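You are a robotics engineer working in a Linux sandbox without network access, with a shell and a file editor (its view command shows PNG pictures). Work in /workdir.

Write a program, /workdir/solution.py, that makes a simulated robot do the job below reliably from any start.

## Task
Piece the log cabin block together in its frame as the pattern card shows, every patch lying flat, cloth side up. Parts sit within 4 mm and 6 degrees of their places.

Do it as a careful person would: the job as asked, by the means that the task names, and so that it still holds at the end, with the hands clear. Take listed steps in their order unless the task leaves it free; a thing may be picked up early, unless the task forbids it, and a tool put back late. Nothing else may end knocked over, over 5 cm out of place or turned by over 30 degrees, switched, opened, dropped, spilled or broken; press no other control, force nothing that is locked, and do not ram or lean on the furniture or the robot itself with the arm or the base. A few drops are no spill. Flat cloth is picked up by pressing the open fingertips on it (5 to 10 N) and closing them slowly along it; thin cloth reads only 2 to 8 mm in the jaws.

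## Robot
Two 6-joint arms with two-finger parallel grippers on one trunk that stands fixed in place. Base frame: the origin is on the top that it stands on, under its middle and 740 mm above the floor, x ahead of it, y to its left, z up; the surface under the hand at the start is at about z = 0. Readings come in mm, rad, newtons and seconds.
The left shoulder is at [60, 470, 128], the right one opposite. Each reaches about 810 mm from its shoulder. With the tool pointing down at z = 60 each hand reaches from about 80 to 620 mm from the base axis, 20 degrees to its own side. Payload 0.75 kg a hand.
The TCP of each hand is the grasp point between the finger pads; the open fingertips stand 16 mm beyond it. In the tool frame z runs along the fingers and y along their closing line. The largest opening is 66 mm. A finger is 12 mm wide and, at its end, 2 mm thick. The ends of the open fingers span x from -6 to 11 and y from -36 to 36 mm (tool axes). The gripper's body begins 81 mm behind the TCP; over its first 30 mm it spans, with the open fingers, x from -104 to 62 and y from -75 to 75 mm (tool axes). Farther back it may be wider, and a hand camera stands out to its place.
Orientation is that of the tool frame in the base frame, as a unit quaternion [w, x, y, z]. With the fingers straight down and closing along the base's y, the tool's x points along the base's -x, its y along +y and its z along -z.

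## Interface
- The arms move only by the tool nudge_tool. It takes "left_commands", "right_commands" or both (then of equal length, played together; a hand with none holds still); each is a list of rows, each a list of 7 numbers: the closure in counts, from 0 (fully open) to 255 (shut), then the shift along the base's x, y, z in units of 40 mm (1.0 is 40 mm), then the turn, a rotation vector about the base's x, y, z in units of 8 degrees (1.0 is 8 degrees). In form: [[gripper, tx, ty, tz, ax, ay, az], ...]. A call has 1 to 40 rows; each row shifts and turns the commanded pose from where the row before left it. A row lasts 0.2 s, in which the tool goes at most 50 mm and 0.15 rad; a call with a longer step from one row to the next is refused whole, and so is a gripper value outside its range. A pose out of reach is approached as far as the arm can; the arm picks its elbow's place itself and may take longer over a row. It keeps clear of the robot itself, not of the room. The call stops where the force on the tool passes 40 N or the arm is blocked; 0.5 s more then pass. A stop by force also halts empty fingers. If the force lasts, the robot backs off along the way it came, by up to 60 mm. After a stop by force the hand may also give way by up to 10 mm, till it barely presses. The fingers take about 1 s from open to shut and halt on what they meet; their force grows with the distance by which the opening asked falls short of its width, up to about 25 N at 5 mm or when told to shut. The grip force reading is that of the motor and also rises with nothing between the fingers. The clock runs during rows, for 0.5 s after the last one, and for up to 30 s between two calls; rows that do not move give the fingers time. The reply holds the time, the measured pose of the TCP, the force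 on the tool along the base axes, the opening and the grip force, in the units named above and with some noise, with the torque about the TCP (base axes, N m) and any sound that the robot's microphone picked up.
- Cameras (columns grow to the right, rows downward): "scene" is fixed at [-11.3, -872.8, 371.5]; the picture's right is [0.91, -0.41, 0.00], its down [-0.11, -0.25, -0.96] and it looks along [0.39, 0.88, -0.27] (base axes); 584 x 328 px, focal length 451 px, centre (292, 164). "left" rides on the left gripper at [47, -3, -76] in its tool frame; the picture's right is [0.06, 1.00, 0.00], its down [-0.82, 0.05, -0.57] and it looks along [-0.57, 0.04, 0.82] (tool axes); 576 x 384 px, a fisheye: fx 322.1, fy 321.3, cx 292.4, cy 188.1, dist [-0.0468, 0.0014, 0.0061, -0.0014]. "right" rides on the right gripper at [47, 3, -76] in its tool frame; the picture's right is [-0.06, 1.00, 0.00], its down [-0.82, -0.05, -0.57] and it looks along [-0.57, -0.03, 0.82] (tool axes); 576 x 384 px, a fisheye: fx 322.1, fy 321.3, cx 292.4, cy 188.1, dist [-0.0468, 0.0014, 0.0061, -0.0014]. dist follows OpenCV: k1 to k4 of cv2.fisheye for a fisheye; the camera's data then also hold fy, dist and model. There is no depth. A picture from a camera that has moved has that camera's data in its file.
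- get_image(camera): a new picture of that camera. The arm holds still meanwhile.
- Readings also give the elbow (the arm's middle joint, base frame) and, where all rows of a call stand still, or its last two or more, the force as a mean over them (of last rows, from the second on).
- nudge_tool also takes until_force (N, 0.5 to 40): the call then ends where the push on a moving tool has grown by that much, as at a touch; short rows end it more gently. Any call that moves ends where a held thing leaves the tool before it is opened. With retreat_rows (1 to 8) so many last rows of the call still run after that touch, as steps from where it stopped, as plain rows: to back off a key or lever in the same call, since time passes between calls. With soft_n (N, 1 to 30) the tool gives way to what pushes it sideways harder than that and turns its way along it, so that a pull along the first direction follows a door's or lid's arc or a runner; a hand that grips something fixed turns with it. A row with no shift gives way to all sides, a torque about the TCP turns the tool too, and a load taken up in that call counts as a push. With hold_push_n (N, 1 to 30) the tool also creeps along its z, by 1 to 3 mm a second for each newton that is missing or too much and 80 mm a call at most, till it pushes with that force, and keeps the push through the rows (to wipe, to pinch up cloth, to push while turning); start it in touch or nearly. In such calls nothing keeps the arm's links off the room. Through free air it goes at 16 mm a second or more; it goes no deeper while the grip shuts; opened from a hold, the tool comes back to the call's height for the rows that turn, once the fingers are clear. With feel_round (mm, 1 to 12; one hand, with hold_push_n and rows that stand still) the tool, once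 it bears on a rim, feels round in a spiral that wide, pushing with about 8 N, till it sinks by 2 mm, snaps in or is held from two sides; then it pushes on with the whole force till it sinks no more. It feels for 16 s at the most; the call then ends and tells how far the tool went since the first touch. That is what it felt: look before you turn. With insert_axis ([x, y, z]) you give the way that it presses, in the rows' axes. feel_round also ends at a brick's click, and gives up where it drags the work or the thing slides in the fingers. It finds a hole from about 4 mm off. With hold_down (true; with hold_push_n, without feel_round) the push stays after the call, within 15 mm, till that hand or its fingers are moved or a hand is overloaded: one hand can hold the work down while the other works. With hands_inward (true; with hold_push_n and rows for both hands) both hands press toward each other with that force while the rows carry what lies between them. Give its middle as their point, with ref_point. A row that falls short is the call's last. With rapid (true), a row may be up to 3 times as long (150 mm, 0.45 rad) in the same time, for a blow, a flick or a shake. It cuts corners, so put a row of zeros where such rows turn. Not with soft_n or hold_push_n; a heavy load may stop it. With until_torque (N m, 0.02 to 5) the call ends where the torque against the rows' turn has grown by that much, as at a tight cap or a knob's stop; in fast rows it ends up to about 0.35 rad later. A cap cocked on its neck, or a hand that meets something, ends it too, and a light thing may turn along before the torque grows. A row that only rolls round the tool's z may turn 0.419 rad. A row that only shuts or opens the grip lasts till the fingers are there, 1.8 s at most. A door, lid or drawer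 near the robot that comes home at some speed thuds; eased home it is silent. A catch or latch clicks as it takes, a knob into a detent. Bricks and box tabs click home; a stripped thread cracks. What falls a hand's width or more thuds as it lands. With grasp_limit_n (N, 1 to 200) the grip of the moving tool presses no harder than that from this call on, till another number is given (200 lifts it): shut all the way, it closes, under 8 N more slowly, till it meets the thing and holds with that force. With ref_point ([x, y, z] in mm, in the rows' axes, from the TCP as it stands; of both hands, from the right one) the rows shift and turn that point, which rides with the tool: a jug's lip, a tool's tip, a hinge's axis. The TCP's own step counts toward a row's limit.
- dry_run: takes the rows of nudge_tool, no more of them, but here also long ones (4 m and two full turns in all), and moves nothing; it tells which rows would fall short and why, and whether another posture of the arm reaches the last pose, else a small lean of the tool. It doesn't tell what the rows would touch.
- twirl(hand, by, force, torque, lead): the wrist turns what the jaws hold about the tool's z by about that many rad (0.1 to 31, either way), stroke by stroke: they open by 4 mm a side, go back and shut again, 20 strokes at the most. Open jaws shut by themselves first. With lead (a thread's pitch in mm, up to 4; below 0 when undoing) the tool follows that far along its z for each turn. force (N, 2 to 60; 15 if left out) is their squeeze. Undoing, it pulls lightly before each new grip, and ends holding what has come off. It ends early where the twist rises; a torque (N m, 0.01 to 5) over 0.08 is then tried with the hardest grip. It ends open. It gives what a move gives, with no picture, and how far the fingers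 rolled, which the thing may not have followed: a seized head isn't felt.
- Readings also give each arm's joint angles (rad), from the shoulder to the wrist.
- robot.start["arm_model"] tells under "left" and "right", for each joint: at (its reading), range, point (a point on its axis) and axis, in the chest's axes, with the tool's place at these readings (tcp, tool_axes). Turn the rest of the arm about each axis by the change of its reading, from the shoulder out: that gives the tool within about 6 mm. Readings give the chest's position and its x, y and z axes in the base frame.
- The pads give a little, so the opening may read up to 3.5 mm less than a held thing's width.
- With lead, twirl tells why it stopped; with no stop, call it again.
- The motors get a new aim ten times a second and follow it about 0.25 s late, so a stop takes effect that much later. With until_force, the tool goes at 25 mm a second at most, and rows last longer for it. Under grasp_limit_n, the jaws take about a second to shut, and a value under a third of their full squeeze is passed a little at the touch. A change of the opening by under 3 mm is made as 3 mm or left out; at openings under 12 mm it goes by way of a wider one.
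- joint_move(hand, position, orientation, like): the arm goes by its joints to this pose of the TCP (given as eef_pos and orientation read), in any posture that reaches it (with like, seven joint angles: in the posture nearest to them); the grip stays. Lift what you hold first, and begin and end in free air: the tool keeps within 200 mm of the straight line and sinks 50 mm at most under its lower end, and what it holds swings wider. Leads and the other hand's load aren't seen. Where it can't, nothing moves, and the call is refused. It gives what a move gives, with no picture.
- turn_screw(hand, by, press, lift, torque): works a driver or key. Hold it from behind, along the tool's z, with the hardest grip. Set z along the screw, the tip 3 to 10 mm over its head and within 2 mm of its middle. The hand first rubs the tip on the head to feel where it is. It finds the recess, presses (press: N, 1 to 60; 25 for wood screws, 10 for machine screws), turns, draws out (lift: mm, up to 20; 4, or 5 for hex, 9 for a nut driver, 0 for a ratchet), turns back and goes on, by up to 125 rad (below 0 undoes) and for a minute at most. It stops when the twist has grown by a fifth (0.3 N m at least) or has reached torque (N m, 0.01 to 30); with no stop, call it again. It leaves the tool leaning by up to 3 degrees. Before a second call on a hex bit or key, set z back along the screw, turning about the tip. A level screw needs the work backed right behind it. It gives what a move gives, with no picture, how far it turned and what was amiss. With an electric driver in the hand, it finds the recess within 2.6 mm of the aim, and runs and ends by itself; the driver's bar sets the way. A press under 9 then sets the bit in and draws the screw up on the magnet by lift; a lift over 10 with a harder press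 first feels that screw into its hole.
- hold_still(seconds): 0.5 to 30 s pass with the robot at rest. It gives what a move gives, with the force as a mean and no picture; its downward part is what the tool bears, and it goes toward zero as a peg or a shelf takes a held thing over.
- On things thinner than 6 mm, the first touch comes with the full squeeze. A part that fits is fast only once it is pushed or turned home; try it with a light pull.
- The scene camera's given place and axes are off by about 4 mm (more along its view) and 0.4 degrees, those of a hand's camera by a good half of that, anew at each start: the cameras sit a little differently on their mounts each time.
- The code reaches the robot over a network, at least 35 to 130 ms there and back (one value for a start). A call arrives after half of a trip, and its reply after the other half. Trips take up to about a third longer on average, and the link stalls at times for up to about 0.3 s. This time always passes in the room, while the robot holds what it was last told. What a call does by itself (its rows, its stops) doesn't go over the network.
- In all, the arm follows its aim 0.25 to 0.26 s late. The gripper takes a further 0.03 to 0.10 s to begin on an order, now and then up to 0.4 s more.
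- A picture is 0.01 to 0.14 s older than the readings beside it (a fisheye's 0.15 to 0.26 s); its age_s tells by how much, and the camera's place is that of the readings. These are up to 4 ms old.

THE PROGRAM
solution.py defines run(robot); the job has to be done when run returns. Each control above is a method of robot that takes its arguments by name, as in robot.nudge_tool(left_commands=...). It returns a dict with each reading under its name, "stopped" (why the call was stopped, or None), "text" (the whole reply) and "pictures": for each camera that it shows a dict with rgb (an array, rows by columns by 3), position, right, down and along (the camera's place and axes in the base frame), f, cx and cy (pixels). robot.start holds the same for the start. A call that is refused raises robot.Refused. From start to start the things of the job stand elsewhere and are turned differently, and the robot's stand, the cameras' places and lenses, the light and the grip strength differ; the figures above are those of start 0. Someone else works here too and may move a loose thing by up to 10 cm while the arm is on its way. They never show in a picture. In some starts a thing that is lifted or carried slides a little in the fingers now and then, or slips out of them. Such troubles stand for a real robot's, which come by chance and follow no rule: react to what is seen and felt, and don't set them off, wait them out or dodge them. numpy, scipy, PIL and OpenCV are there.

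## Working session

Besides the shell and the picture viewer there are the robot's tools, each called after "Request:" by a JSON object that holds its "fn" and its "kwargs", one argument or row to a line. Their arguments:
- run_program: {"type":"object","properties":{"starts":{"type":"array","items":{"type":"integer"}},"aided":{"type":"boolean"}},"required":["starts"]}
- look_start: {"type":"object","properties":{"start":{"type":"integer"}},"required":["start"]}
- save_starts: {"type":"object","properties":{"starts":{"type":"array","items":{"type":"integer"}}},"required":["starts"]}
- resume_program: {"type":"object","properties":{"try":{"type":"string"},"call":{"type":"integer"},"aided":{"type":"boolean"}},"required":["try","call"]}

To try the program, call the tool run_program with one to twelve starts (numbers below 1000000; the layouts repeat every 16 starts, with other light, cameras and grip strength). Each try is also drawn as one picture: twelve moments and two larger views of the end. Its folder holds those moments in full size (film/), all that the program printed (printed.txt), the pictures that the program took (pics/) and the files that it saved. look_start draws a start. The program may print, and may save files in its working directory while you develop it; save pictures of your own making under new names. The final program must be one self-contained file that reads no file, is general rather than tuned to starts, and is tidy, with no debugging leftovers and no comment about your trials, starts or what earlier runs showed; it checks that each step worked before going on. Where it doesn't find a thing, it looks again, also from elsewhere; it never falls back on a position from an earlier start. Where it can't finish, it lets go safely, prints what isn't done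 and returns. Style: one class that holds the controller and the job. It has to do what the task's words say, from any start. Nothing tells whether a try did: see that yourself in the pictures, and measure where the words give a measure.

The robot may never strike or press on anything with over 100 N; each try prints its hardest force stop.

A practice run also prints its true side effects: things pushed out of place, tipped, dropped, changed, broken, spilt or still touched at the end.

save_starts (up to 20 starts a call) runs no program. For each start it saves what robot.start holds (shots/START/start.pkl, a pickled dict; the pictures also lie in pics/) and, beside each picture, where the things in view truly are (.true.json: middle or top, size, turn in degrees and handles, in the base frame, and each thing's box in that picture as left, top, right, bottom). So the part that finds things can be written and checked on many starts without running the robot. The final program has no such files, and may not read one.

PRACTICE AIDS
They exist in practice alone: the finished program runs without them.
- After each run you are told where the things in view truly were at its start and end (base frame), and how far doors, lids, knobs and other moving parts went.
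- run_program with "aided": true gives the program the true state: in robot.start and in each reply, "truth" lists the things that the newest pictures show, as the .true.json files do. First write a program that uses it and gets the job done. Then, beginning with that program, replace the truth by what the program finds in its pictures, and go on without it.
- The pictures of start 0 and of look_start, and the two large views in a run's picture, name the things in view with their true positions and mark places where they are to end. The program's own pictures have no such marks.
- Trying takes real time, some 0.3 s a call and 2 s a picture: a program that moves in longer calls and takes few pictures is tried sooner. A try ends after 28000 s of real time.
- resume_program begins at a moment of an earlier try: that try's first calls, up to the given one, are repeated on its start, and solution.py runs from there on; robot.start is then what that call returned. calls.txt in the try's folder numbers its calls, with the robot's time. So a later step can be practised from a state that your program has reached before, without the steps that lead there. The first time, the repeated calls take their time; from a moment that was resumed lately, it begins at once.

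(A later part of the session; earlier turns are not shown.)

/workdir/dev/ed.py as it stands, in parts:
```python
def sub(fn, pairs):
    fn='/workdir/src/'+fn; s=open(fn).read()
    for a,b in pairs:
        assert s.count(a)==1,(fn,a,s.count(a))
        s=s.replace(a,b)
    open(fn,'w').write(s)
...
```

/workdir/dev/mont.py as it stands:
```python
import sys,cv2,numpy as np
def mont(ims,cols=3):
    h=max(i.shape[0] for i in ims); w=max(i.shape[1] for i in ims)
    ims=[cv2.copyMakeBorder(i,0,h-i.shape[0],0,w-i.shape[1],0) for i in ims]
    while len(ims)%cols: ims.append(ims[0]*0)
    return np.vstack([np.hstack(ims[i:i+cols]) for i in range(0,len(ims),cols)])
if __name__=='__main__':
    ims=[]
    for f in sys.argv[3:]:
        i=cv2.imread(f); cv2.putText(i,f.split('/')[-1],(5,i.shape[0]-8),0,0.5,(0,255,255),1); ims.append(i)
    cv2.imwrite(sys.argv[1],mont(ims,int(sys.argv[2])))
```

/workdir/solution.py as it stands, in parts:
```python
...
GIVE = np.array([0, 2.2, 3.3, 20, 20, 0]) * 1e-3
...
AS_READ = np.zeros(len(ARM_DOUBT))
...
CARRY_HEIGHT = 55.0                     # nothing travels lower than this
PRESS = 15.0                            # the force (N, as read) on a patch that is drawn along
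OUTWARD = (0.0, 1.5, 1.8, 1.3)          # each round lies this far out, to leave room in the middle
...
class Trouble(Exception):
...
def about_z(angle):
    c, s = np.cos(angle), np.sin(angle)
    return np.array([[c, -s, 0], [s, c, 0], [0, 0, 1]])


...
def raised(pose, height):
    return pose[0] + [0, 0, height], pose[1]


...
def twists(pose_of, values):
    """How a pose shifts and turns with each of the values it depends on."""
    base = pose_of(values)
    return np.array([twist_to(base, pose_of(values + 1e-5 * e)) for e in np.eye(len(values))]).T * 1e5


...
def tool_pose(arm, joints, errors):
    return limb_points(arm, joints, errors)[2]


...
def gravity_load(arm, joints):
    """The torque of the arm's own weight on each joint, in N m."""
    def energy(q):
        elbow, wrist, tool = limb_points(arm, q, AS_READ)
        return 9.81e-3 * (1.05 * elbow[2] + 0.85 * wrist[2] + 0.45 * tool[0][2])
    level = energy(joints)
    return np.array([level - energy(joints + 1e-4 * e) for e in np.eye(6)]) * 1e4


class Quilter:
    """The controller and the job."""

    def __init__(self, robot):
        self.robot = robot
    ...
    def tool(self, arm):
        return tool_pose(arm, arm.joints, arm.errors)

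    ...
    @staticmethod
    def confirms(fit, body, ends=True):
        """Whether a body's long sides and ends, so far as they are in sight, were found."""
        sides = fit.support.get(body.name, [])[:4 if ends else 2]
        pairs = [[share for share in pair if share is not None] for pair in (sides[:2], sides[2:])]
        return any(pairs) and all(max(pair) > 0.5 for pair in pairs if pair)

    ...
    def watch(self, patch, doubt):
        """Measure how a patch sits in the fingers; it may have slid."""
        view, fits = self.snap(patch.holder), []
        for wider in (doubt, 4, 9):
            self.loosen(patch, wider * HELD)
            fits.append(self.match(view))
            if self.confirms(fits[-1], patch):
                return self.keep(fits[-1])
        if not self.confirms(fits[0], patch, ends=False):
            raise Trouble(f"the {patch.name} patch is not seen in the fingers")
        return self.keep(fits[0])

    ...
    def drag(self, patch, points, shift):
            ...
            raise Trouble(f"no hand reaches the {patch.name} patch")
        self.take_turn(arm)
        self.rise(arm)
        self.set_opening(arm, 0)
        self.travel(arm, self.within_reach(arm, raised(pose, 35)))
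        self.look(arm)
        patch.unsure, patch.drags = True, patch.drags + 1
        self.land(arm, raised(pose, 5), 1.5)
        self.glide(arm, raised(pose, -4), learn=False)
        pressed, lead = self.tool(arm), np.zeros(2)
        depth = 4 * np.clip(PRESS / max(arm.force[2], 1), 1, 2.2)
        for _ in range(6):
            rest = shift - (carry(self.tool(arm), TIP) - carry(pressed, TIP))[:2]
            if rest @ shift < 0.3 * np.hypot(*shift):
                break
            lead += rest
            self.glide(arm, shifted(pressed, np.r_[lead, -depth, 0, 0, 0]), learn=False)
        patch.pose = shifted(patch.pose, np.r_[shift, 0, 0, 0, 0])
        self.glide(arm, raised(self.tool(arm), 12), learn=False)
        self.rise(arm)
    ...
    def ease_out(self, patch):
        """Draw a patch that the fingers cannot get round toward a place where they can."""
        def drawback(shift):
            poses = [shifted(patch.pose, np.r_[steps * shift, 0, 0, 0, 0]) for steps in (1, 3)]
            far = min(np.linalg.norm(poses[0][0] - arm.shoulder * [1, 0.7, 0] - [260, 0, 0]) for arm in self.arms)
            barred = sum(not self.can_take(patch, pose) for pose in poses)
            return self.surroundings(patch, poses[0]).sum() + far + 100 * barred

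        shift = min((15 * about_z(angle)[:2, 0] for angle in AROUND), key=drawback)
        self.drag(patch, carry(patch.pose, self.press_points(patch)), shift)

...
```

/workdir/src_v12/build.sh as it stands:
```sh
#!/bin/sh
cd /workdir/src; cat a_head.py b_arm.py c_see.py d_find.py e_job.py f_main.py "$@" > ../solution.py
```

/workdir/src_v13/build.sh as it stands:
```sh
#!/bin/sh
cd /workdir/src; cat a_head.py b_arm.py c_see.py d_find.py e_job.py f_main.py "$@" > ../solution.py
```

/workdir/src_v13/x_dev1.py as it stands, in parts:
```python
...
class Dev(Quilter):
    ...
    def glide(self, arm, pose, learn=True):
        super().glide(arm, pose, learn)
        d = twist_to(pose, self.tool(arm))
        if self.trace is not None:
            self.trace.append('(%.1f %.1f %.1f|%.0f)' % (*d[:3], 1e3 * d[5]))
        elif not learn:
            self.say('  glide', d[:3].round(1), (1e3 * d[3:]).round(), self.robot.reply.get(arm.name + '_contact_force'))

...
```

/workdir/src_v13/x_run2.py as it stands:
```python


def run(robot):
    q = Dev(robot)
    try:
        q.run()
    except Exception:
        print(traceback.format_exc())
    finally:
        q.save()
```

```bash
cd /workdir && grep -n -A14 "DRAG" runs/024_start45/say.txt | grep -v match | cut -c1-200 | head -120; cat dev/dr.py; cd dev; python3 dr.py 24
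```

```text
174:[318 #152] DRAG brown [374.68  86.22  26.14] [1.23 1.04]
175-[322 #154]   travel l [374.  90.  79.] err [-0.2 -0.3  2.1] [-2.  0.  4.]
177-[324 #156]   settle True (0.7 0.5 -0.3|-3)
178-[325 #157]   glide [ 0.7 -0.2  3.7] [-4. -4.  1.] [-1.4, 1.3, 12.5]
179-[326 #158]   glide [-1.  -1.2  4.8] [-2.  1.  1.] [-1.8, 3.0, 10.8]
180-[327 #159]   glide [-1.7 -2.7  4.8] [-4.  1. -1.] [-2.5, 1.3, 11.0]
181-[328 #160]   glide [-2.  -4.4  4.8] [-7. -2. -4.] [-0.9, -0.7, 11.7]
182-[329 #161]   glide [-2.4 -5.8  4.7] [-14.  -8.  -5.] [2.2, -3.6, 2.9]
183-[330 #162]   glide [-2.7 -7.   4.9] [-14.  -8.  -9.] [2.6, -5.6, 10.6]
184-[331 #163]   glide [-3.2 -7.9  4.9] [-16. -10. -10.] [3.0, -6.1, 9.3]
185-[332 #164]   glide [ 0.4 -0.1 -0.1] [1. 1. 0.] [0.5, -0.1, -1.4]
187-[344 #168]   travel l [431. 138. 180.] err [0.1 0.4 2. ] [-3. -5.  0.]
--
389:[733 #395] DRAG yellow [638.69 360.09  17.98] [-12.99   7.5 ]
390-[739 #396]   travel r [ 301. -471.  259.] err [ 1.3 -0.7  0.8] [-1. -9. -4.]
391-[746 #398]   travel l [639. 366.  67.] err [ 1.5 -0.5  1. ] [-2. -8.  3.]
393-[748 #400]   settle True (0.3 -0.3 0.6|-0)
394-[749 #401]   glide [ 1.7 -0.1  5.5] [-4. -7.  3.] [1.0, 0.3, 10.0]
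395-[750 #402]   glide [ 2.  -2.2  6.2] [ 2. -9. -3.] [6.0, -0.1, 1.3]
396-[751 #403]   glide [ 1.9 -2.4  6.5] [-0. -9.  1.] [6.2, -0.4, 2.1]
397-[752 #404]   glide [1.1 1.  1.1] [ 6.  3. -0.] [0.0, -0.1, -1.6]
399-[762 #407]   travel l [623. 413. 107.] err [-1.  -0.9  0.6] [-10.  -3.   1.]
401-[762 #408] MEASURED yellow cloth est [634.7 362.6   9. ] yaw 36.5 tilt 0.0 | true [632.0, 365.0, 9.0] -143.0 tilt 0 err [ 2.7 -2.4 -0. ]
402-[762 #408] ==== yellow no plan
403:[762 #408] DRAG yellow [634.71 362.63  18.  ] [-12.99   7.5 ]
404-[774 #410]   travel l [643. 373.  68.] err [-0.1  0.1 -0.1] [-2. -2. -0.]
406-[776 #412]   settle True (0.9 0.8 0.0|5)
407-[777 #413]   glide [0.9 0.5 5. ] [ -1. -13.  -2.] [5.6, -0.9, 5.1]
408-[778 #414]   glide [ 2.6 -1.6  9.1] [ -4. -19.   1.] [7.5, -0.9, 3.2]
409-[779 #415]   glide [ 4.2 -2.3  8.9] [ -4. -31.   0.] [8.5, -1.6, 7.0]
410-[780 #416]   glide [ 5.4 -2.8  8.8] [ -4. -33.   2.] [6.3, -1.5, 10.8]
411-[781 #417]   glide [ 4.8 -2.4  8.7] [ -9. -32.   6.] [8.5, -0.8, 10.6]
412-[782 #418]   glide [-0.5  0.1  1. ] [ 2. -6. -1.] [0.3, -0.2, -1.6]
414-[793 #421]   travel l [619. 415. 107.] err [-0.8 -1.3  1.3] [-6. -2.  3.]
416-[793 #422] MEASURED yellow cloth est [630.6 364.9   9. ] yaw 36.8 tilt 0.0 | true [627.0, 368.0, 9.0] -143.0 tilt 0 err [ 3.6 -3.1 -0. ]
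417-[793 #422] ==== yellow no plan
418:[793 #422] DRAG yellow [630.58 364.88  17.99] [-12.99   7.5 ]
419-[805 #424]   travel l [639. 375.  68.] err [0.8 0.4 0.1] [ 1. -2. -2.]
421-[806 #426]   settle True (0.7 0.7 0.0|1)
422-[807 #427]   glide [2.2 0.  4.8] [ -2. -11.   2.] [-0.1, 0.3, 8.0]
423-[809 #428]   glide [ 2.5 -2.3  7.8] [ -8. -14.  -4.] [7.3, -1.1, 2.3]
424-[810 #429]   glide [ 3.1 -2.3  8.2] [ -6. -18.  -5.] [6.9, -0.7, 3.2]
425-[811 #430]   glide [ 4.3 -3.1  7.7] [ -8. -26.   1.] [1.9, -1.4, 10.8]
426-[812 #431]   glide [ 4.4 -2.6  7.9] [ -8. -24.   3.] [3.4, -1.0, 8.8]
427-[813 #432]   glide [ 0.9 -0.4  0.4] [-2.  3. -1.] [-0.4, 0.6, -2.3]
429-[823 #435]   travel l [615. 416. 107.] err [-1.7 -2.1 -0.1] [-4. -0.  2.]
431-[823 #436] MEASURED yellow cloth est [627.3 367.    9. ] yaw 37.2 tilt 0.0 | true [624.0, 370.0, 9.0] -143.0 tilt 0 err [ 3.3 -3.   0. ]
432-[823 #436] ==== yellow no plan
433:[823 #436] DRAG yellow [627.26 367.    18.  ] [-7.5  12.99]
434-[835 #438]   travel l [637. 375.  68.] err [ 2.7 -0.2  0.6] [-6. -8. -1.]
436-[837 #440]   settle True (-0.2 -0.3 0.4|-4)
437-[838 #441]   glide [ 0.7 -0.4  4.8] [-2. -5.  4.] [-7.0, -0.2, 7.2]
438-[839 #442]   glide [ 2.8 -6.3  8.5] [ -8. -15.  -8.] [6.9, -1.8, 4.0]
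439-[840 #443]   glide [ 2.  -5.7  8.4] [ -5. -16.  -5.] [6.0, -1.5, 3.6]
440-[841 #444]   glide [1.2 0.7 1.1] [-0.  0. -0.] [-0.1, 0.7, -1.7]
442-[851 #447]   travel l [614. 421. 106.] err [-0.7 -0.3  0. ] [-7. -7.  2.]
444-[851 #448] MEASURED yellow cloth est [625.5 369.9   9. ] yaw 37.0 tilt 0.0 | true [622.0, 373.0, 9.0] -143.0 tilt 0 err [ 3.5 -3.1 -0. ]
445-[851 #448] ==== yellow no plan
446:[851 #448] DRAG yellow [625.54 369.89  18.  ] [-12.99   7.5 ]
447-[863 #450]   travel l [635. 379.  69.] err [ 1.5 -1.   1.2] [-1. -1.  1.]
449-[865 #452]   settle True (-0.5 -0.3 -0.5|-1)
450-[866 #453]   glide [ 1.5 -0.5  5.2] [ -3. -12.  -2.] [1.0, -0.3, 6.0]
451-[867 #454]   glide [ 2.9 -2.1  8.9] [ -6. -17.  -3.] [7.4, -0.4, 2.9]
452-[868 #455]   glide [ 3.5 -1.7  9.3] [ -4. -24.   3.] [6.9, -1.4, 2.9]
453-[869 #456]   glide [ 3.8 -1.4  8.9] [ -4. -24.   3.] [4.4, -1.0, 12.5]
454-[870 #457]   glide [2.2 0.4 2. ] [ 1. -9.  5.] [0.6, 0.3, -1.4]
456-[881 #460]   travel l [610. 424. 107.] err [-0.6 -0.5  0.9] [-6. -4.  3.]
458-[881 #461] MEASURED yellow cloth est [621.9 372.6   9. ] yaw 37.2 tilt 0.0 | true [618.0, 376.0, 9.0] -143.0 tilt 0 err [ 3.9 -3.4 -0. ]
459-[881 #461] ==== yellow no plan
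460:[881 #461] DRAG yellow [621.9  372.59  17.99] [-12.99   7.5 ]
461-[893 #463]   travel l [625. 377.  69.] err [2.7 0.2 1.7] [ -3. -12.   1.]
463-[896 #467]   settle False (-0.4 -0.3 0.7|7) (0.9 -0.6 0.8|-3) (0.6 -0.3 1.0|-5)
464-[896 #467]   settle True 
465-[897 #468]   glide [ 0.9 -0.1  4.9] [ -3. -10.  -0.] [-0.3, -0.5, 7.8]
466-[898 #469]   glide [ 2.  -0.7  8.1] [ -5. -18.  -4.] [6.0, 0.0, 4.1]
467-[900 #470]   glide [ 4.2 -1.9  7.9] [ -6. -25.  -1.] [6.2, -0.5, 10.9]
468-[901 #471]   glide [ 4.9 -1.9  8.2] [ -9. -28.   2.] [7.6, -1.0, 11.4]
469-[902 #472]   glide [ 5.1 -1.7  8.2] [ -8. -30.   2.] [6.4, -1.6, 10.9]
470-[903 #473]   glide [-0.5 -0.   0.5] [-2. -0. -4.] [-0.1, -0.4, -2.2]
472-[913 #476]   travel l [611. 413. 113.] err [ 0.6  1.1 -0.7] [-7. -6.  6.]
474-[913 #477] MEASURED yellow cloth est [617.  375.5   9. ] yaw 37.0 tilt 0.0 | true [614.0, 378.0, 9.0] -143.0 tilt 0 err [ 3.  -2.5 -0. ]
--
476:[913 #477] DRAG yellow [616.99 375.48  17.99] [-15.   0.]
477-[925 #479]   travel l [617. 382.  65.] err [-0.1  1.  -3.1] [-4.  1. -3.]
479-[928 #483]   settle True (1.1 -0.1 1.8|-2) (0.6 -0.2 0.8|4) (0.2 -0.1 -0.1|3)
480-[929 #484]   glide [ 1.4 -0.5  4.9] [-2. -9.  3.] [-0.4, 0.0, 6.8]
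481-[930 #485]   glide [4.1 0.7 9. ] [ -6. -20.   5.] [6.1, -1.3, 4.0]
482-[932 #486]   glide [3.7 2.4 9.1] [ -2. -25.   3.] [4.4, -0.1, 2.6]
483-[933 #487]   glide [ 1.  -0.9  0.2] [-1.  0. -5.] [0.0, 0.6, -2.0]
485-[943 #490]   travel l [605. 412. 115.] err [ 0.1 -0.4  1. ] [-3. -3.  1.]
487-[943 #491] MEASURED yellow cloth est [614.1 376.2   9. ] yaw 37.0 tilt 0.0 | true [611.0, 379.0, 9.0] -143.0 tilt 0 err [ 3.1 -2.8 -0. ]
488-[943 #491] ==== yellow no plan
489:[943 #491] DRAG yellow [614.12 376.17  17.99] [-15.   0.]
490-[956 #493]   travel l [615. 382.  71.] err [0.8 0.2 3.7] [ -4. -11.  -3.]
492-[959 #497]   settle True (1.6 -1.0 0.8|-1) (1.2 -0.6 0.8|0) (-0.2 0.1 0.1|-1)
493-[960 #498]   glide [1.8 0.3 5.2] [ -4. -11.   2.] [-2.4, 0.5, 8.0]
494-[961 #499]   glide [3.7 0.7 7.5] [ -5. -19.   5.] [6.4, -1.3, 2.8]
495-[962 #500]   glide [4.3 2.2 7.7] [ -0. -21.   5.] [4.9, -0.3, 2.4]
496-[963 #501]   glide [4.6 2.9 7.3] [ -6. -20.   9.] [3.1, 0.9, 10.6]
497-[964 #502]   glide [ 0.3 -0.3 -0.2] [-1.  1.  4.] [0.5, -0.3, -1.6]
499-[975 #505]   travel l [602. 414. 113.] err [-0.2  1.4 -0.7] [-6. -2.  8.]
501-[975 #506] MEASURED yellow cloth est [611.2 376.2   9. ] yaw 37.1 tilt 0.0 | true [608.0, 379.0, 9.0] -143.0 tilt 0 err [ 3.2 -2.8 -0. ]
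502-[975 #506] ==== yellow left cost 4.7 lay lean -5 [17.35  0.   16.47] 46.0 [390. -12.  17.] 1.3s
503-[980 #507]   travel l [565. 407.  90.] err [1.4 0.3 1.2] [ 2. -7. -2.]
import re,sys,glob,numpy as np
np.set_printoptions(suppress=True, linewidth=200, precision=1)
A=lambda s:np.array(s.replace(',',' ').split(),float)
for d in sum((sorted(glob.glob('/workdir/runs/%03d_start*'%int(a))) for a in sys.argv[1:]),[]):
    L=open(d+'/say.txt').read().split('\n'); last={}; k=0
    for i,l in enumerate(L):
        m=re.search(r'MEASURED (\w+) \w+ est \[(.*?)\]',l)
        if m: last[m.group(1)]=A(m.group(2))
        m=re.search(r'DRAG (\w+) \[(.*?)\] \[(.*?)\]',l)
        if m:
            n=m.group(1); s=A(m.group(3)); g=[]; land=None
            for x in L[i+1:]:
                if 'settle' in x and not g: land=A(re.findall(r'\((.*?)\|',x)[-1]) if '(' in x else None
                if '  glide' in x: g.append([A(y) for y in re.findall(r'\[(.*?)\]',x)[1:]])
                mm=re.search(r'MEASURED %s \w+ est \[(.*?)\]'%n,x)
                if mm: break
            k+=1
            if len(g)<2 or n not in last or not mm or k>7: continue
            print(d[-7:],'%-6s'%n,'want',s,'down drift',(g[0][0]-land)[:2] if land is not None else '', 'tip',2*s+(g[1][0]-g[0][0])[:2],'z',g[0][0][2]-4,g[1][0][2]-4,'F',g[0][2],g[1][2],'moved',(A(mm.group(1))-last[n])[:2])
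start33 brown  want [0.4 0.7] down drift [0.  0.4] tip [-0.7  1.4] z 0.0 0.40000000000000036 F [ 0.4 -1.4 13.5] [-1.4 -3.8 10.9] moved [0.1 0.1]
start42 pink   want [-0.6 -1.9] down drift [-0.1 -0.7] tip [ 0.1 -2.1] z 0.5999999999999996 4.5 F [0.3 0.1 5.6] [-2.8  6.6 10.6] moved [ 0.1 -0.3]
start42 pink   want [-0.6 -1.6] down drift [ 0.4 -0.7] tip [-0.6 -2.5] z -0.2999999999999998 1.4000000000000004 F [ 0.1 -0.4 11.5] [-2.2  6.1  5.5] moved [ 0.1 -0.4]
start45 brown  want [1.2 1. ] down drift [ 0.  -0.7] tip [0.8 1.1] z -0.2999999999999998 0.7999999999999998 F [-1.4  1.3 12.5] [-1.8  3.  10.8] moved [0.5 1. ]
start45 yellow want [-13.    7.5] down drift [1.4 0.2] tip [-25.7  12.9] z 1.5 2.2 F [ 1.   0.3 10. ] [ 6.  -0.1  1.3] moved [-4.2  2.5]
start45 yellow want [-13.    7.5] down drift [ 0.  -0.3] tip [-24.3  12.9] z 1.0 5.1 F [ 5.6 -0.9  5.1] [ 7.5 -0.9  3.2] moved [-4.1  2.3]
start45 yellow want [-13.    7.5] down drift [ 1.5 -0.7] tip [-25.7  12.7] z 0.7999999999999998 3.8 F [-0.1  0.3  8. ] [ 7.3 -1.1  2.3] moved [-3.3  2.1]
start45 yellow want [-7.5 13. ] down drift [ 0.9 -0.1] tip [-12.9  20.1] z 0.7999999999999998 4.5 F [-7.  -0.2  7.2] [ 6.9 -1.8  4. ] moved [-1.8  2.9]
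start45 yellow want [-13.    7.5] down drift [ 2.  -0.2] tip [-24.6  13.4] z 1.2000000000000002 4.9 F [ 1.  -0.3  6. ] [ 7.4 -0.4  2.9] moved [-3.6  2.7]
start45 yellow want [-13.    7.5] down drift  tip [-24.9  14.4] z 0.9000000000000004 4.1 F [-0.3 -0.5  7.8] [6.  0.  4.1] moved [-4.9  2.9]
start46 beige  want [ 1.5 -1.1] down drift [ 1.  -0.8] tip [ 2.4 -3.3] z 0.9000000000000004 4.1 F [0.  0.2 7.9] [-3.5  4.4  4.1] moved [ 1.6 -2.6]
start47 purple want [13.  -7.5] down drift [1.7 0.7] tip [ 21.5 -12.2] z -0.7999999999999998 0.0 F [-5.3  1.6 27.6] [-12.7   7.8  36.5] moved [15.4 -7.6]
```

```bash
cd /workdir && grep -n -B22 -A40 "not seen in the fingers" runs/024_start47/say.txt | cut -c1-220 | grep -v "trial\|guesses"; cat dev/rq.py; cat dev/rp.py
```

```text
414-[800 #438]   settle True (0.0 0.8 -0.6|0)
415-[800 #439] match r dcam [ 0.1 -0.1 -0. ] [ 0. -0. -1.] sh83 bei:98-- bla:87-- blu:88-- bro:7--- cre:--78 fra:---8 gre:86-9 ora:-8-9 pin:9999 pur:994- tea:599- whi:98-9 yel:837-
416-[800 #439] WATCH cream cloth est [360.9 -17.6  38.6] yaw 90.2 tilt 0.7 held [ 4.3 -0.  15.8] | true [360.0, -21.0, 39.0] -90.0 tilt 1 err [ 0.9  3.4 -0.4]
417-[802 #440]   settle True (0.6 0.4 -0.0|-2)
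418-[803 #441]   settle True (-1.0 -0.1 -0.4|3)
419-[804 #442]   settle True (0.1 0.4 -0.1|3)
420-[808 #446] match r dcam [-0.1 -0.1 -0.3] [-2. -0. -0.] sh84 bei:98-- bla:88-- blu:8899 bro:7-9- cre:9999 fra:---8 gre:8889 ora:-8-9 pin:9999 pur:9978 tea:5999 whi:9899 yel:8669
421-[813 #447]   travel r [377. -10. 103.] err [ 0.6 -0.  -0.8] [  1. -10.  -4.]
422-[813 #448] match r dcam [-0.6 -0.6  0.1] [ 1.  0. -0.] sh83 bei:989- bla:88-8 blu:88-- bro:6--- cre:6988 fra:87-8 gre:868- ora:8898 pin:7889 pur:999- tea:699- whi:9899 yel:8899
423-[813 #448] MEASURED cream cloth est [360.9 -21.8  17.2] yaw 92.3 tilt 0.0 off [-0.4 -2. ] | true [360.0, -25.0, 17.0] -88.0 tilt 0 err [0.9 3.2 0.2]
424-[813 #448] ==== red left cost 0.0 lay lean 0 [ 4.   0.  16.7] 46.0 [361.   8.  17.] 0.1s
425-[820 #449]   travel r [ 302. -470.  258.] err [ 1.9  0.1 -0.1] [-2.  1.  1.]
426-[823 #450]   travel l [413. 374.  89.] err [-0.1 -0.8  3.2] [-3. -3.  3.]
427-[823 #451] match l dcam [ 0.   0.  -0.1] [-0.  0. -0.] sh72 red:8858
428-[826 #453]   travel l [451. 383.  53.] err [ 0.8  1.1 -0.3] [-2.  4.  3.]
429-[826 #454] match l dcam [ 0.   0.  -0.1] [-0.  0. -0.] sh69 red:8848
430-[828 #455]   settle True (0.4 -0.7 0.5|1)
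431-[829 #456]   settle True (-0.3 -0.7 -0.4|-1)
432-[837 #459]   travel l [363.   7.  76.] err [-0.9 -0.8 -2.4] [1. 3. 0.]
433-[837 #460] match l dcam [-0.4 -0.3 -0.4] [ 1.  1. -1.] sh83 bei:88-- blu:888- bro:6--- cre:-996 fra:---9 gre:87-8 ora:98-- pin:99-9 pur:9--9 red:--42 tea:8999 whi:88--
434-[837 #460] match l dcam [-0.4 -0.3 -0.4] [ 1.  1. -1.] sh84 bei:88-- blu:888- bro:6--- cre:-996 fra:---9 gre:87-8 ora:98-- pin:99-9 pur:9--9 red:--42 tea:8999 whi:88--
435-[837 #460] match l dcam [-0.4 -0.3 -0.4] [ 1.  1. -1.] sh84 bei:88-- blu:888- bro:6--- cre:-998 fra:---9 gre:87-8 ora:98-- pin:99-9 pur:9--9 red:--42 tea:8999 whi:88--
436:PRINT the red patch is not seen in the fingers
437-[843 #461]   travel l [165. -65.  79.] err [-0.8  1.2  0.3] [-3. -1. -3.]
438-[844 #462]   settle True (-0.3 -0.5 -0.5|1)
439-[846 #463]   settle True (0.2 -0.2 1.4|2)
440-[849 #467] match l dcam [-0.2 -0.3 -0.5] [-1.  2. -1.] sh81 bla:88-- fra:--98 ora:-99- pin:-9-9 pur:289- red:8649
441-[856 #468]   travel l [151. -74.  94.] err [0.4 0.4 1.1] [-8.  0. -5.]
442-[856 #469] match l dcam [-0.2 -0.1  0. ] [-1.  1.  1.] sh81 bla:888- blu:8-7- bro:7-8- cre:88-9 fra:9677 gre:8788 pin:9--8 pur:89-8 red:5885 tea:7778 whi:89-- yel:98-8
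443-[856 #469] MEASURED red cloth est [165.2 -62.7   9. ] yaw -89.4 tilt 0.0 | true [164.0, -65.0, 9.0] 180.0 tilt 0 err [1.2 2.3 0. ]
444-[856 #469] ==== red left cost 0.0 lay lean 0 [ 4.   0.  16.7] 46.0 [361.   8.  17.] 0.2s
445-[862 #470]   travel l [167. -30.  87.] err [-0.7 -1.5  1.3] [-5. -1. -4.]
446-[862 #471] match l dcam [-0.2 -0.3 -0.1] [-1.  0. -1.] sh84 bla:88-- cre:-99- fra:--88 ora:-7-- pin:98-9 pur:99-- red:9859 tea:079-
447-[865 #473]   travel l [164. -68.  54.] err [-0.9 -0.8  0.3] [-6. -5.  3.]
448-[865 #474] match l dcam [-0.2  0.1 -0. ] [ 0.  1. -0.] sh81 bla:88-- fra:--98 ora:-99- pur:-99- red:8738
449-[867 #475]   settle True (0.1 -0.1 1.4|-4)
450-[868 #476]   settle True (0.1 -0.8 -0.3|-5)
451-[875 #479]   travel l [367.   9.  76.] err [ 2.3  0.9 -2.2] [ 1. -2.  1.]
452-[875 #480] match l dcam [-0.3 -0.3 -0.1] [ 0. -0.  0.] sh84 bei:98-- blu:888- bro:6--- cre:-997 fra:---9 gre:86-8 ora:98-- pin:99-- pur:9--9 red:--47 tea:8999 whi:-8--
453-[875 #480] WATCH red cloth est [362.3   8.6  61.8] yaw 0.4 tilt 1.1 held [ 4.5 -0.  13.6] | true [361.0, 6.0, 62.0] -90.0 tilt 0 err [ 1.3  2.6 -0.2]
454-[877 #481]   settle True (-0.9 0.8 -0.3|-0)
455-[877 #482] match l dcam [-0.  -0.2  0.6] [-0. -0. -0.] sh85 bei:88-- blu:888- bro:6--- cre:-998 fra:---8 gre:86-8 ora:97-- pin:99-8 pur:9--9 red:--46 tea:8999 whi:88-- yel:8--8
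456-[877 #482] WATCH red cloth est [359.7   9.1  38. ] yaw 0.4 tilt 0.1 held [ 4.4 -0.  13.7] | true [359.0, 6.0, 37.0] -90.0 tilt 1 err [0.7 3.1 1. ]
457-[878 #483]   settle True (-0.0 -0.3 -0.7|1)
458-[879 #484]   settle True (-0.6 0.3 -0.2|0)
459-[881 #486]   settle True (-0.2 -0.8 -1.1|-0) (0.1 0.5 -0.1|-0)
460-[886 #490] match l dcam [-0.3  0.  -0.6] [ 1.  0. -0.] sh88 bei:98-9 blu:8898 bro:6--- cre:9997 fra:---8 gre:8889 ora:98-- pin:99-9 pur:9--9 red:9878 tea:9999 whi:889- yel:9999
461-[891 #491]   travel l [348.  52.  99.] err [ 1.  -1.   1.3] [-7. -0.  0.]
462-[891 #492] match l dcam [-0.3 -0.2 -0. ] [ 1.  0. -0.] sh85 bei:98-- bla:888- blu:889- bro:5-9- cre:9999 fra:78-8 gre:8989 ora:-99- pin:9--9 pur:8998 red:9998 tea:9997 whi:98-- yel:9799
463-[891 #492] MEASURED red cloth est [361.4   9.6  17.2] yaw 1.9 tilt 0.0 off [0.2 1.4] | true [361.0, 7.0, 17.0] -88.0 tilt 0 err [0.4 2.6 0.2]
464-[894 #493]   travel l [362.  21. 231.] err [ 0.1 -0.4  3. ] [-4.  1.  2.]
465-[894 #494] match l dcam [-0.3  0.   0. ] [ 0.  0. -1.] sh84 bei:9899 bla:8788 blu:7898 bro:6-9- cre:9989 fra:7788 gre:8788 ora:8899 pin:7899 pur:8999 red:8898 tea:8898 whi:8999 yel:7899
466-[900 #495]   travel l [297.  77. 207.] err [0.1 0.5 0.5] [-1. -4.  2.]
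467-[900 #496] match l dcam [ 0.   0.1 -0.5] [-1. -1. -1.] sh83 bei:989- bla:888- blu:8780 bro:589- cre:9999 fra:8567 gre:8788 ora:88-9 pin:9999 pur:99-8 red:9888 tea:9896 whi:8999 yel:7899
468-[904 #497]   travel l [301. 471. 258.] err [ 1.3  1.7 -0.2] [ 2.  2. -4.]
469-PRINT The block is pieced together.
470-[904 #497] END red cloth est [361.2   9.5  17.2] yaw 1.8 tilt 0.0 off [0.1 1.3] | true [361.0, 7.0, 17.0] -88.0 tilt 0 err [0.2 2.5 0.2]
471-[904 #497] END cream cloth est [361.1 -21.8  17.1] yaw 92.2 tilt 0.0 off [-0.2 -2. ] | true [360.0, -25.0, 17.0] -88.0 tilt 0 err [1.1 3.2 0.1]
472-[904 #497] END yellow cloth est [390.6  -5.2  17.1] yaw 89.1 tilt 0.0 off [1.4 0.4] | true [390.0, -8.0, 17.0] 89.0 tilt 0 err [0.6 2.8 0.1]
473-[904 #497] END green cloth est [374.5  37.5  17.2] yaw -179.9 tilt 0.0 off [-0.5  1.2] | true [374.0, 35.0, 17.0] 179.0 tilt 0 err [0.5 2.5 0.2]
474-[904 #497] END teal cloth est [331.6   7.1  17.1] yaw 90.4 tilt 0.0 off [-1.6 -0.9] | true [331.0, 4.0, 17.0] 90.0 tilt 0 err [0.6 3.1 0.1]
475-[904 #497] END pink cloth est [360.5 -49.5  17.1] yaw -179.6 tilt 0.1 off [-1.  -1.7] | true [359.0, -53.0, 17.0] 0.0 tilt 0 err [1.5 3.5 0.1]
476-[904 #497] END white cloth est [418.7  -4.9  17.2] yaw -89.4 tilt 0.1 off [1.5 0.5] | true [418.0, -8.0, 17.0] -90.0 tilt 0 err [0.7 3.1 0.2]
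from rp import *
ims=[]; sc=float(sys.argv[1])
for a in sys.argv[2:]:
    run,ns=a.split(':')
    for n in map(int,ns.split(',')):
        e=entry(run,n); q,v=restore(e)
        for p in q.patches:
            if p.holder: q.loosen(p,2*S.HELD)
        pose=None
        if q.frame.pose is None:
            print('tips',q.find_fingertips(v),v.arm.errors[S.MOUNT]*[1,1,1,1e3,1e3,1e3]); score,pose=q.sight_frame(v); print(score,pose[0]); q.put(q.frame,pose,(40,40,.1,.001,.001,.2))
        fit=q.match(v,pose); im=draw(q,v,fit,sc); cv2.putText(im,f'{run} {n}',(5,im.shape[0]-8),0,0.6,(0,255,255),1); ims.append(im)
        print(run,n,S.sup(fit))
cv2.imwrite('/workdir/pics/a.png',mont(ims,2 if sc>1.2 else 3))
"""replay recorded pictures against the current source"""
import sys,pickle,copy,types,numpy as np,cv2,glob,functools
from mont import mont
def source(extra=()):
    import os
    parts=['a_head','b_arm','c_see','d_find','e_job','f_main','x_dev1']+list(extra)
    m=types.ModuleType('S'); src=''.join(open(f'/workdir/src/{p}.py').read() for p in parts); open('/tmp/S.py','w').write(src); exec(compile(src,'/tmp/S.py','exec'),m.__dict__); m.time=types.SimpleNamespace(sleep=lambda t:None,process_time=lambda:0); return m
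S=source()
@functools.lru_cache(2)
def load(run):
    if '_' not in run: run='%03d_start%s'%(int(run.split('.')[0]),run.split('.')[1])
    return pickle.load(open(f'/workdir/runs/{run}/log.pkl','rb'))
def entry(run,n): return [e for e in load(run) if e['n']>=n][0]
class One:
    def __init__(s,e): s.e=e
    def get_image(s,camera):
        p=dict(s.e['picture']); p['rgb']=cv2.imdecode(p['rgb'],1); return {'pictures':{camera:p}}
def restore(e,after=False):
    q=S.Quilter.__new__(S.Quilter); q.__dict__.update(copy.deepcopy(e['state'])); q.robot=One(e)
    for p in q.patches:
        vars(p).setdefault('waiting',False); vars(p).setdefault('balks',0)
        p.cloth=np.array(S.CLOTHS[p.name][1]); vars(p).update(S.shape(p,getattr(p,'up','cloth')))
    for a in q.arms: a.lens=dict(e['picture'],rgb=np.zeros((384,576,3))); a.blind=None
    q.P={p.name:p for p in q.patches}
    arm=[a for a in q.arms if a.name==e['arm']][0]
    if after and 'after' in e:
        for a,x in zip(q.arms,e['after']['errors']): a.errors=x.copy()
        for b in [q.frame,*q.patches]: b.pose=e['after']['poses'][b.name]
    return q,q.snap(arm)
def draw(q,view,fit,scale=1,gamma=0.8):
    im=(255*(view.lens['rgb'][...,::-1]/255)**gamma).astype(np.uint8); im=cv2.resize(im,None,fx=scale,fy=scale,interpolation=cv2.INTER_CUBIC)
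    if hasattr(fit,'outline'):
        o=fit.outline; u=o.pixels[:,2]+o.normals*fit.moved[:,None]
        for p,t,s in zip(u,fit.trust,fit.seen):
            if s: cv2.circle(im,tuple(((p+.5)*scale-.5).round().astype(int).tolist()),1,(0,255,0) if t>0.5 else (0,0,255),-1)
    return im
```

```bash
cd /workdir/dev && python3 rq.py 1.6 24.47:460,480
```

```text
24.47 460 bei:88-- blu:888- bro:6--- cre:-996 fra:---9 gre:87-8 ora:98-- pin:99-9 pur:9--9 red:--42 tea:8999 whi:88--
24.47 480 bei:98-- blu:888- bro:6--- cre:-997 fra:---9 gre:86-8 ora:98-- pin:99-- pur:9--9 red:--47 tea:8999 whi:-8--
```

View /workdir/pics/a.png

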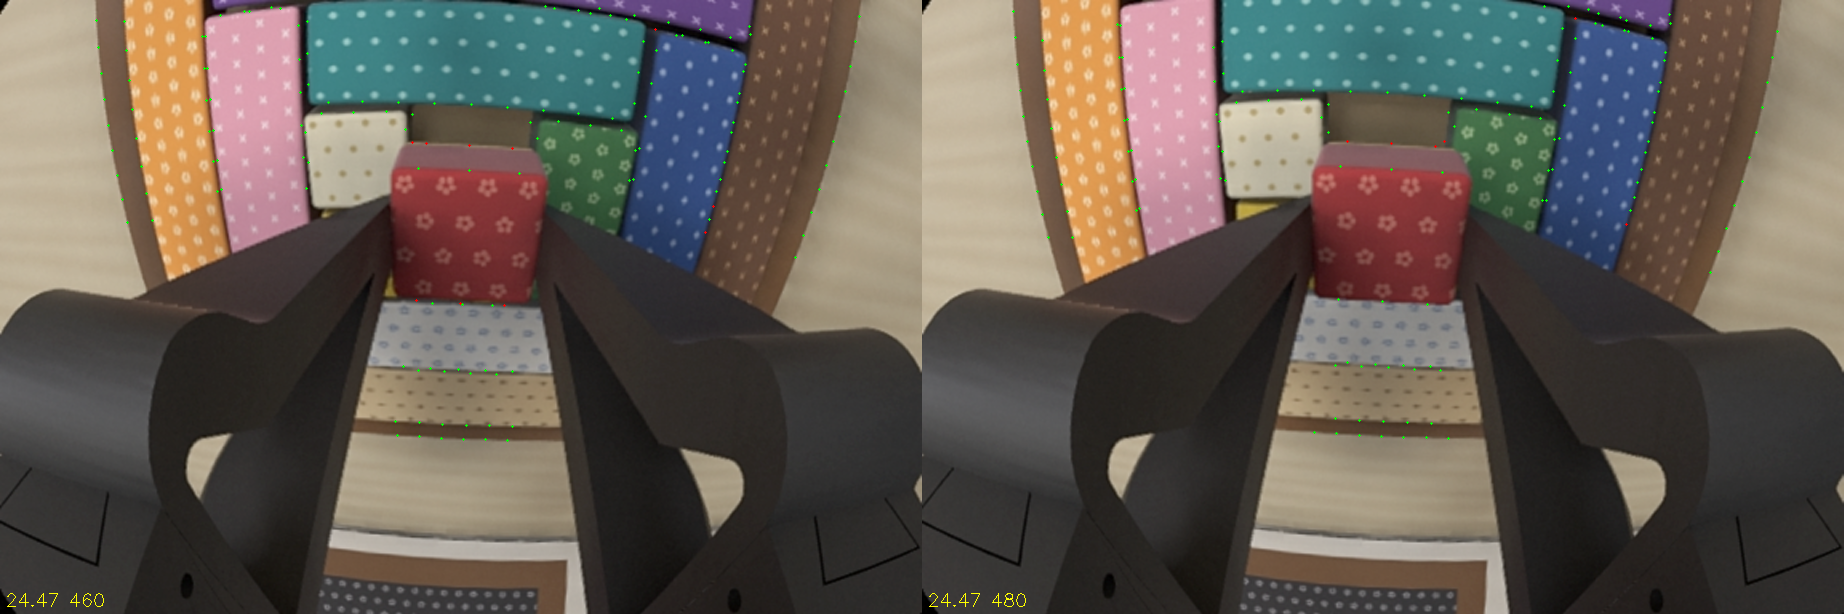

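```bash
cd /workdir/dev && cat ed.py && python3 - <<'E'
from ed import *
sub('a_head','''PRESS = 15.0                            # the force (N, as read) on a patch that is drawn along''','''PRESS = 6.0                             # the force (N) on a patch that is drawn along''')
sub('a_head','''    return np.array([level - energy(joints + 1e-4 * e) for e in np.eye(6)]) * 1e4
''','''    return np.array([level - energy(joints + 1e-4 * e) for e in np.eye(6)]) * 1e4


def softness(arm, joints):
    """How far the joints let the tool yield upward, in mm per N."""
    return GIVE @ twists(lambda q: tool_pose(arm, q, AS_READ), joints)[2] ** 2 / 1000
''')
sub('e_job','''        self.glide(arm, raised(pose, -4), learn=False)
        pressed, lead = self.tool(arm), np.zeros(2)
        depth = 4 * np.clip(PRESS / max(arm.force[2], 1), 1, 2.2)
''','''        depth = np.clip(PRESS * softness(arm, arm.joints), 1.5, 8)
        for deeper in (0, 1.5, 3):
            self.glide(arm, raised(pose, -depth - deeper), learn=False)
            if arm.force[2] > PRESS:
                break
        pressed, lead = self.tool(arm), np.zeros(2)
''')
sub('e_job','''for steps in (1, 3)]''','''for steps in (1, 2.5)]''')
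sub('e_job','''min((15 * about_z(angle)''','''min((20 * about_z(angle)''')
sub('e_job','''self.confirms(fits[0], patch, ends=False)''','''self.confirms(fits[0], patch, ends=patch.cells == 1, least=0.35)''')
sub('c_see','''def confirms(fit, body, ends=True):''','''def confirms(fit, body, ends=True, least=0.5):''')
sub('c_see','''all(max(pair) > 0.5 for pair''','''all(max(pair) > least for pair''')
E
cd ../src && ./build.sh x_dev1.py x_run2.py && python3 -m py_compile ../solution.py && echo ok
```

```text
def sub(fn, pairs):
    fn='/workdir/src/'+fn; s=open(fn).read()
    for a,b in pairs:
        assert s.count(a)==1,(fn,a,s.count(a))
        s=s.replace(a,b)
    open(fn,'w').write(s)
def between(fn, a, b, new):
    fn='/workdir/src/'+fn; s=open(fn).read()
    assert s.count(a)==1,(fn,a,s.count(a))
    i=s.index(a); j=s.index(b,i+1) if b else len(s)
    open(fn,'w').write(s[:i]+new+s[j:])
okTraceback (most recent call last):
  File "<stdin>", line 2, in <module>
TypeError: sub() takes 2 positional arguments but 3 were given
```

```bash
cd /workdir/dev && python3 - <<'E' && cd ../src && ./build.sh x_dev1.py x_run2.py && python3 -m py_compile ../solution.py && echo ok
from ed import *
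sub('a_head.py',[('''PRESS = 15.0                            # the force (N, as read) on a patch that is drawn along''','''PRESS = 6.0                             # the force (N) on a patch that is drawn along'''),
('''    return np.array([level - energy(joints + 1e-4 * e) for e in np.eye(6)]) * 1e4
''','''    return np.array([level - energy(joints + 1e-4 * e) for e in np.eye(6)]) * 1e4


def softness(arm, joints):
    """How far the joints let the tool yield upward, in mm per N."""
    return GIVE @ twists(lambda q: tool_pose(arm, q, AS_READ), joints)[2] ** 2 / 1000
''')])
sub('e_job.py',[('''        self.glide(arm, raised(pose, -4), learn=False)
        pressed, lead = self.tool(arm), np.zeros(2)
        depth = 4 * np.clip(PRESS / max(arm.force[2], 1), 1, 2.2)
''','''        depth = np.clip(PRESS * softness(arm, arm.joints), 1.5, 8)
        for deeper in (0, 1.5, 3):
            self.glide(arm, raised(pose, -depth - deeper), learn=False)
            if arm.force[2] > PRESS:
                break
        pressed, lead = self.tool(arm), np.zeros(2)
'''),
('''for steps in (1, 3)]''','''for steps in (1, 2.5)]'''),
('''min((15 * about_z(angle)''','''min((20 * about_z(angle)'''),
('''self.confirms(fits[0], patch, ends=False)''','''self.confirms(fits[0], patch, ends=patch.cells == 1, least=0.35)''')])
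sub('c_see.py',[('''def confirms(fit, body, ends=True):''','''def confirms(fit, body, ends=True, least=0.5):'''),
('''all(max(pair) > 0.5 for pair''','''all(max(pair) > least for pair''')])
E
```

```text
ok
```

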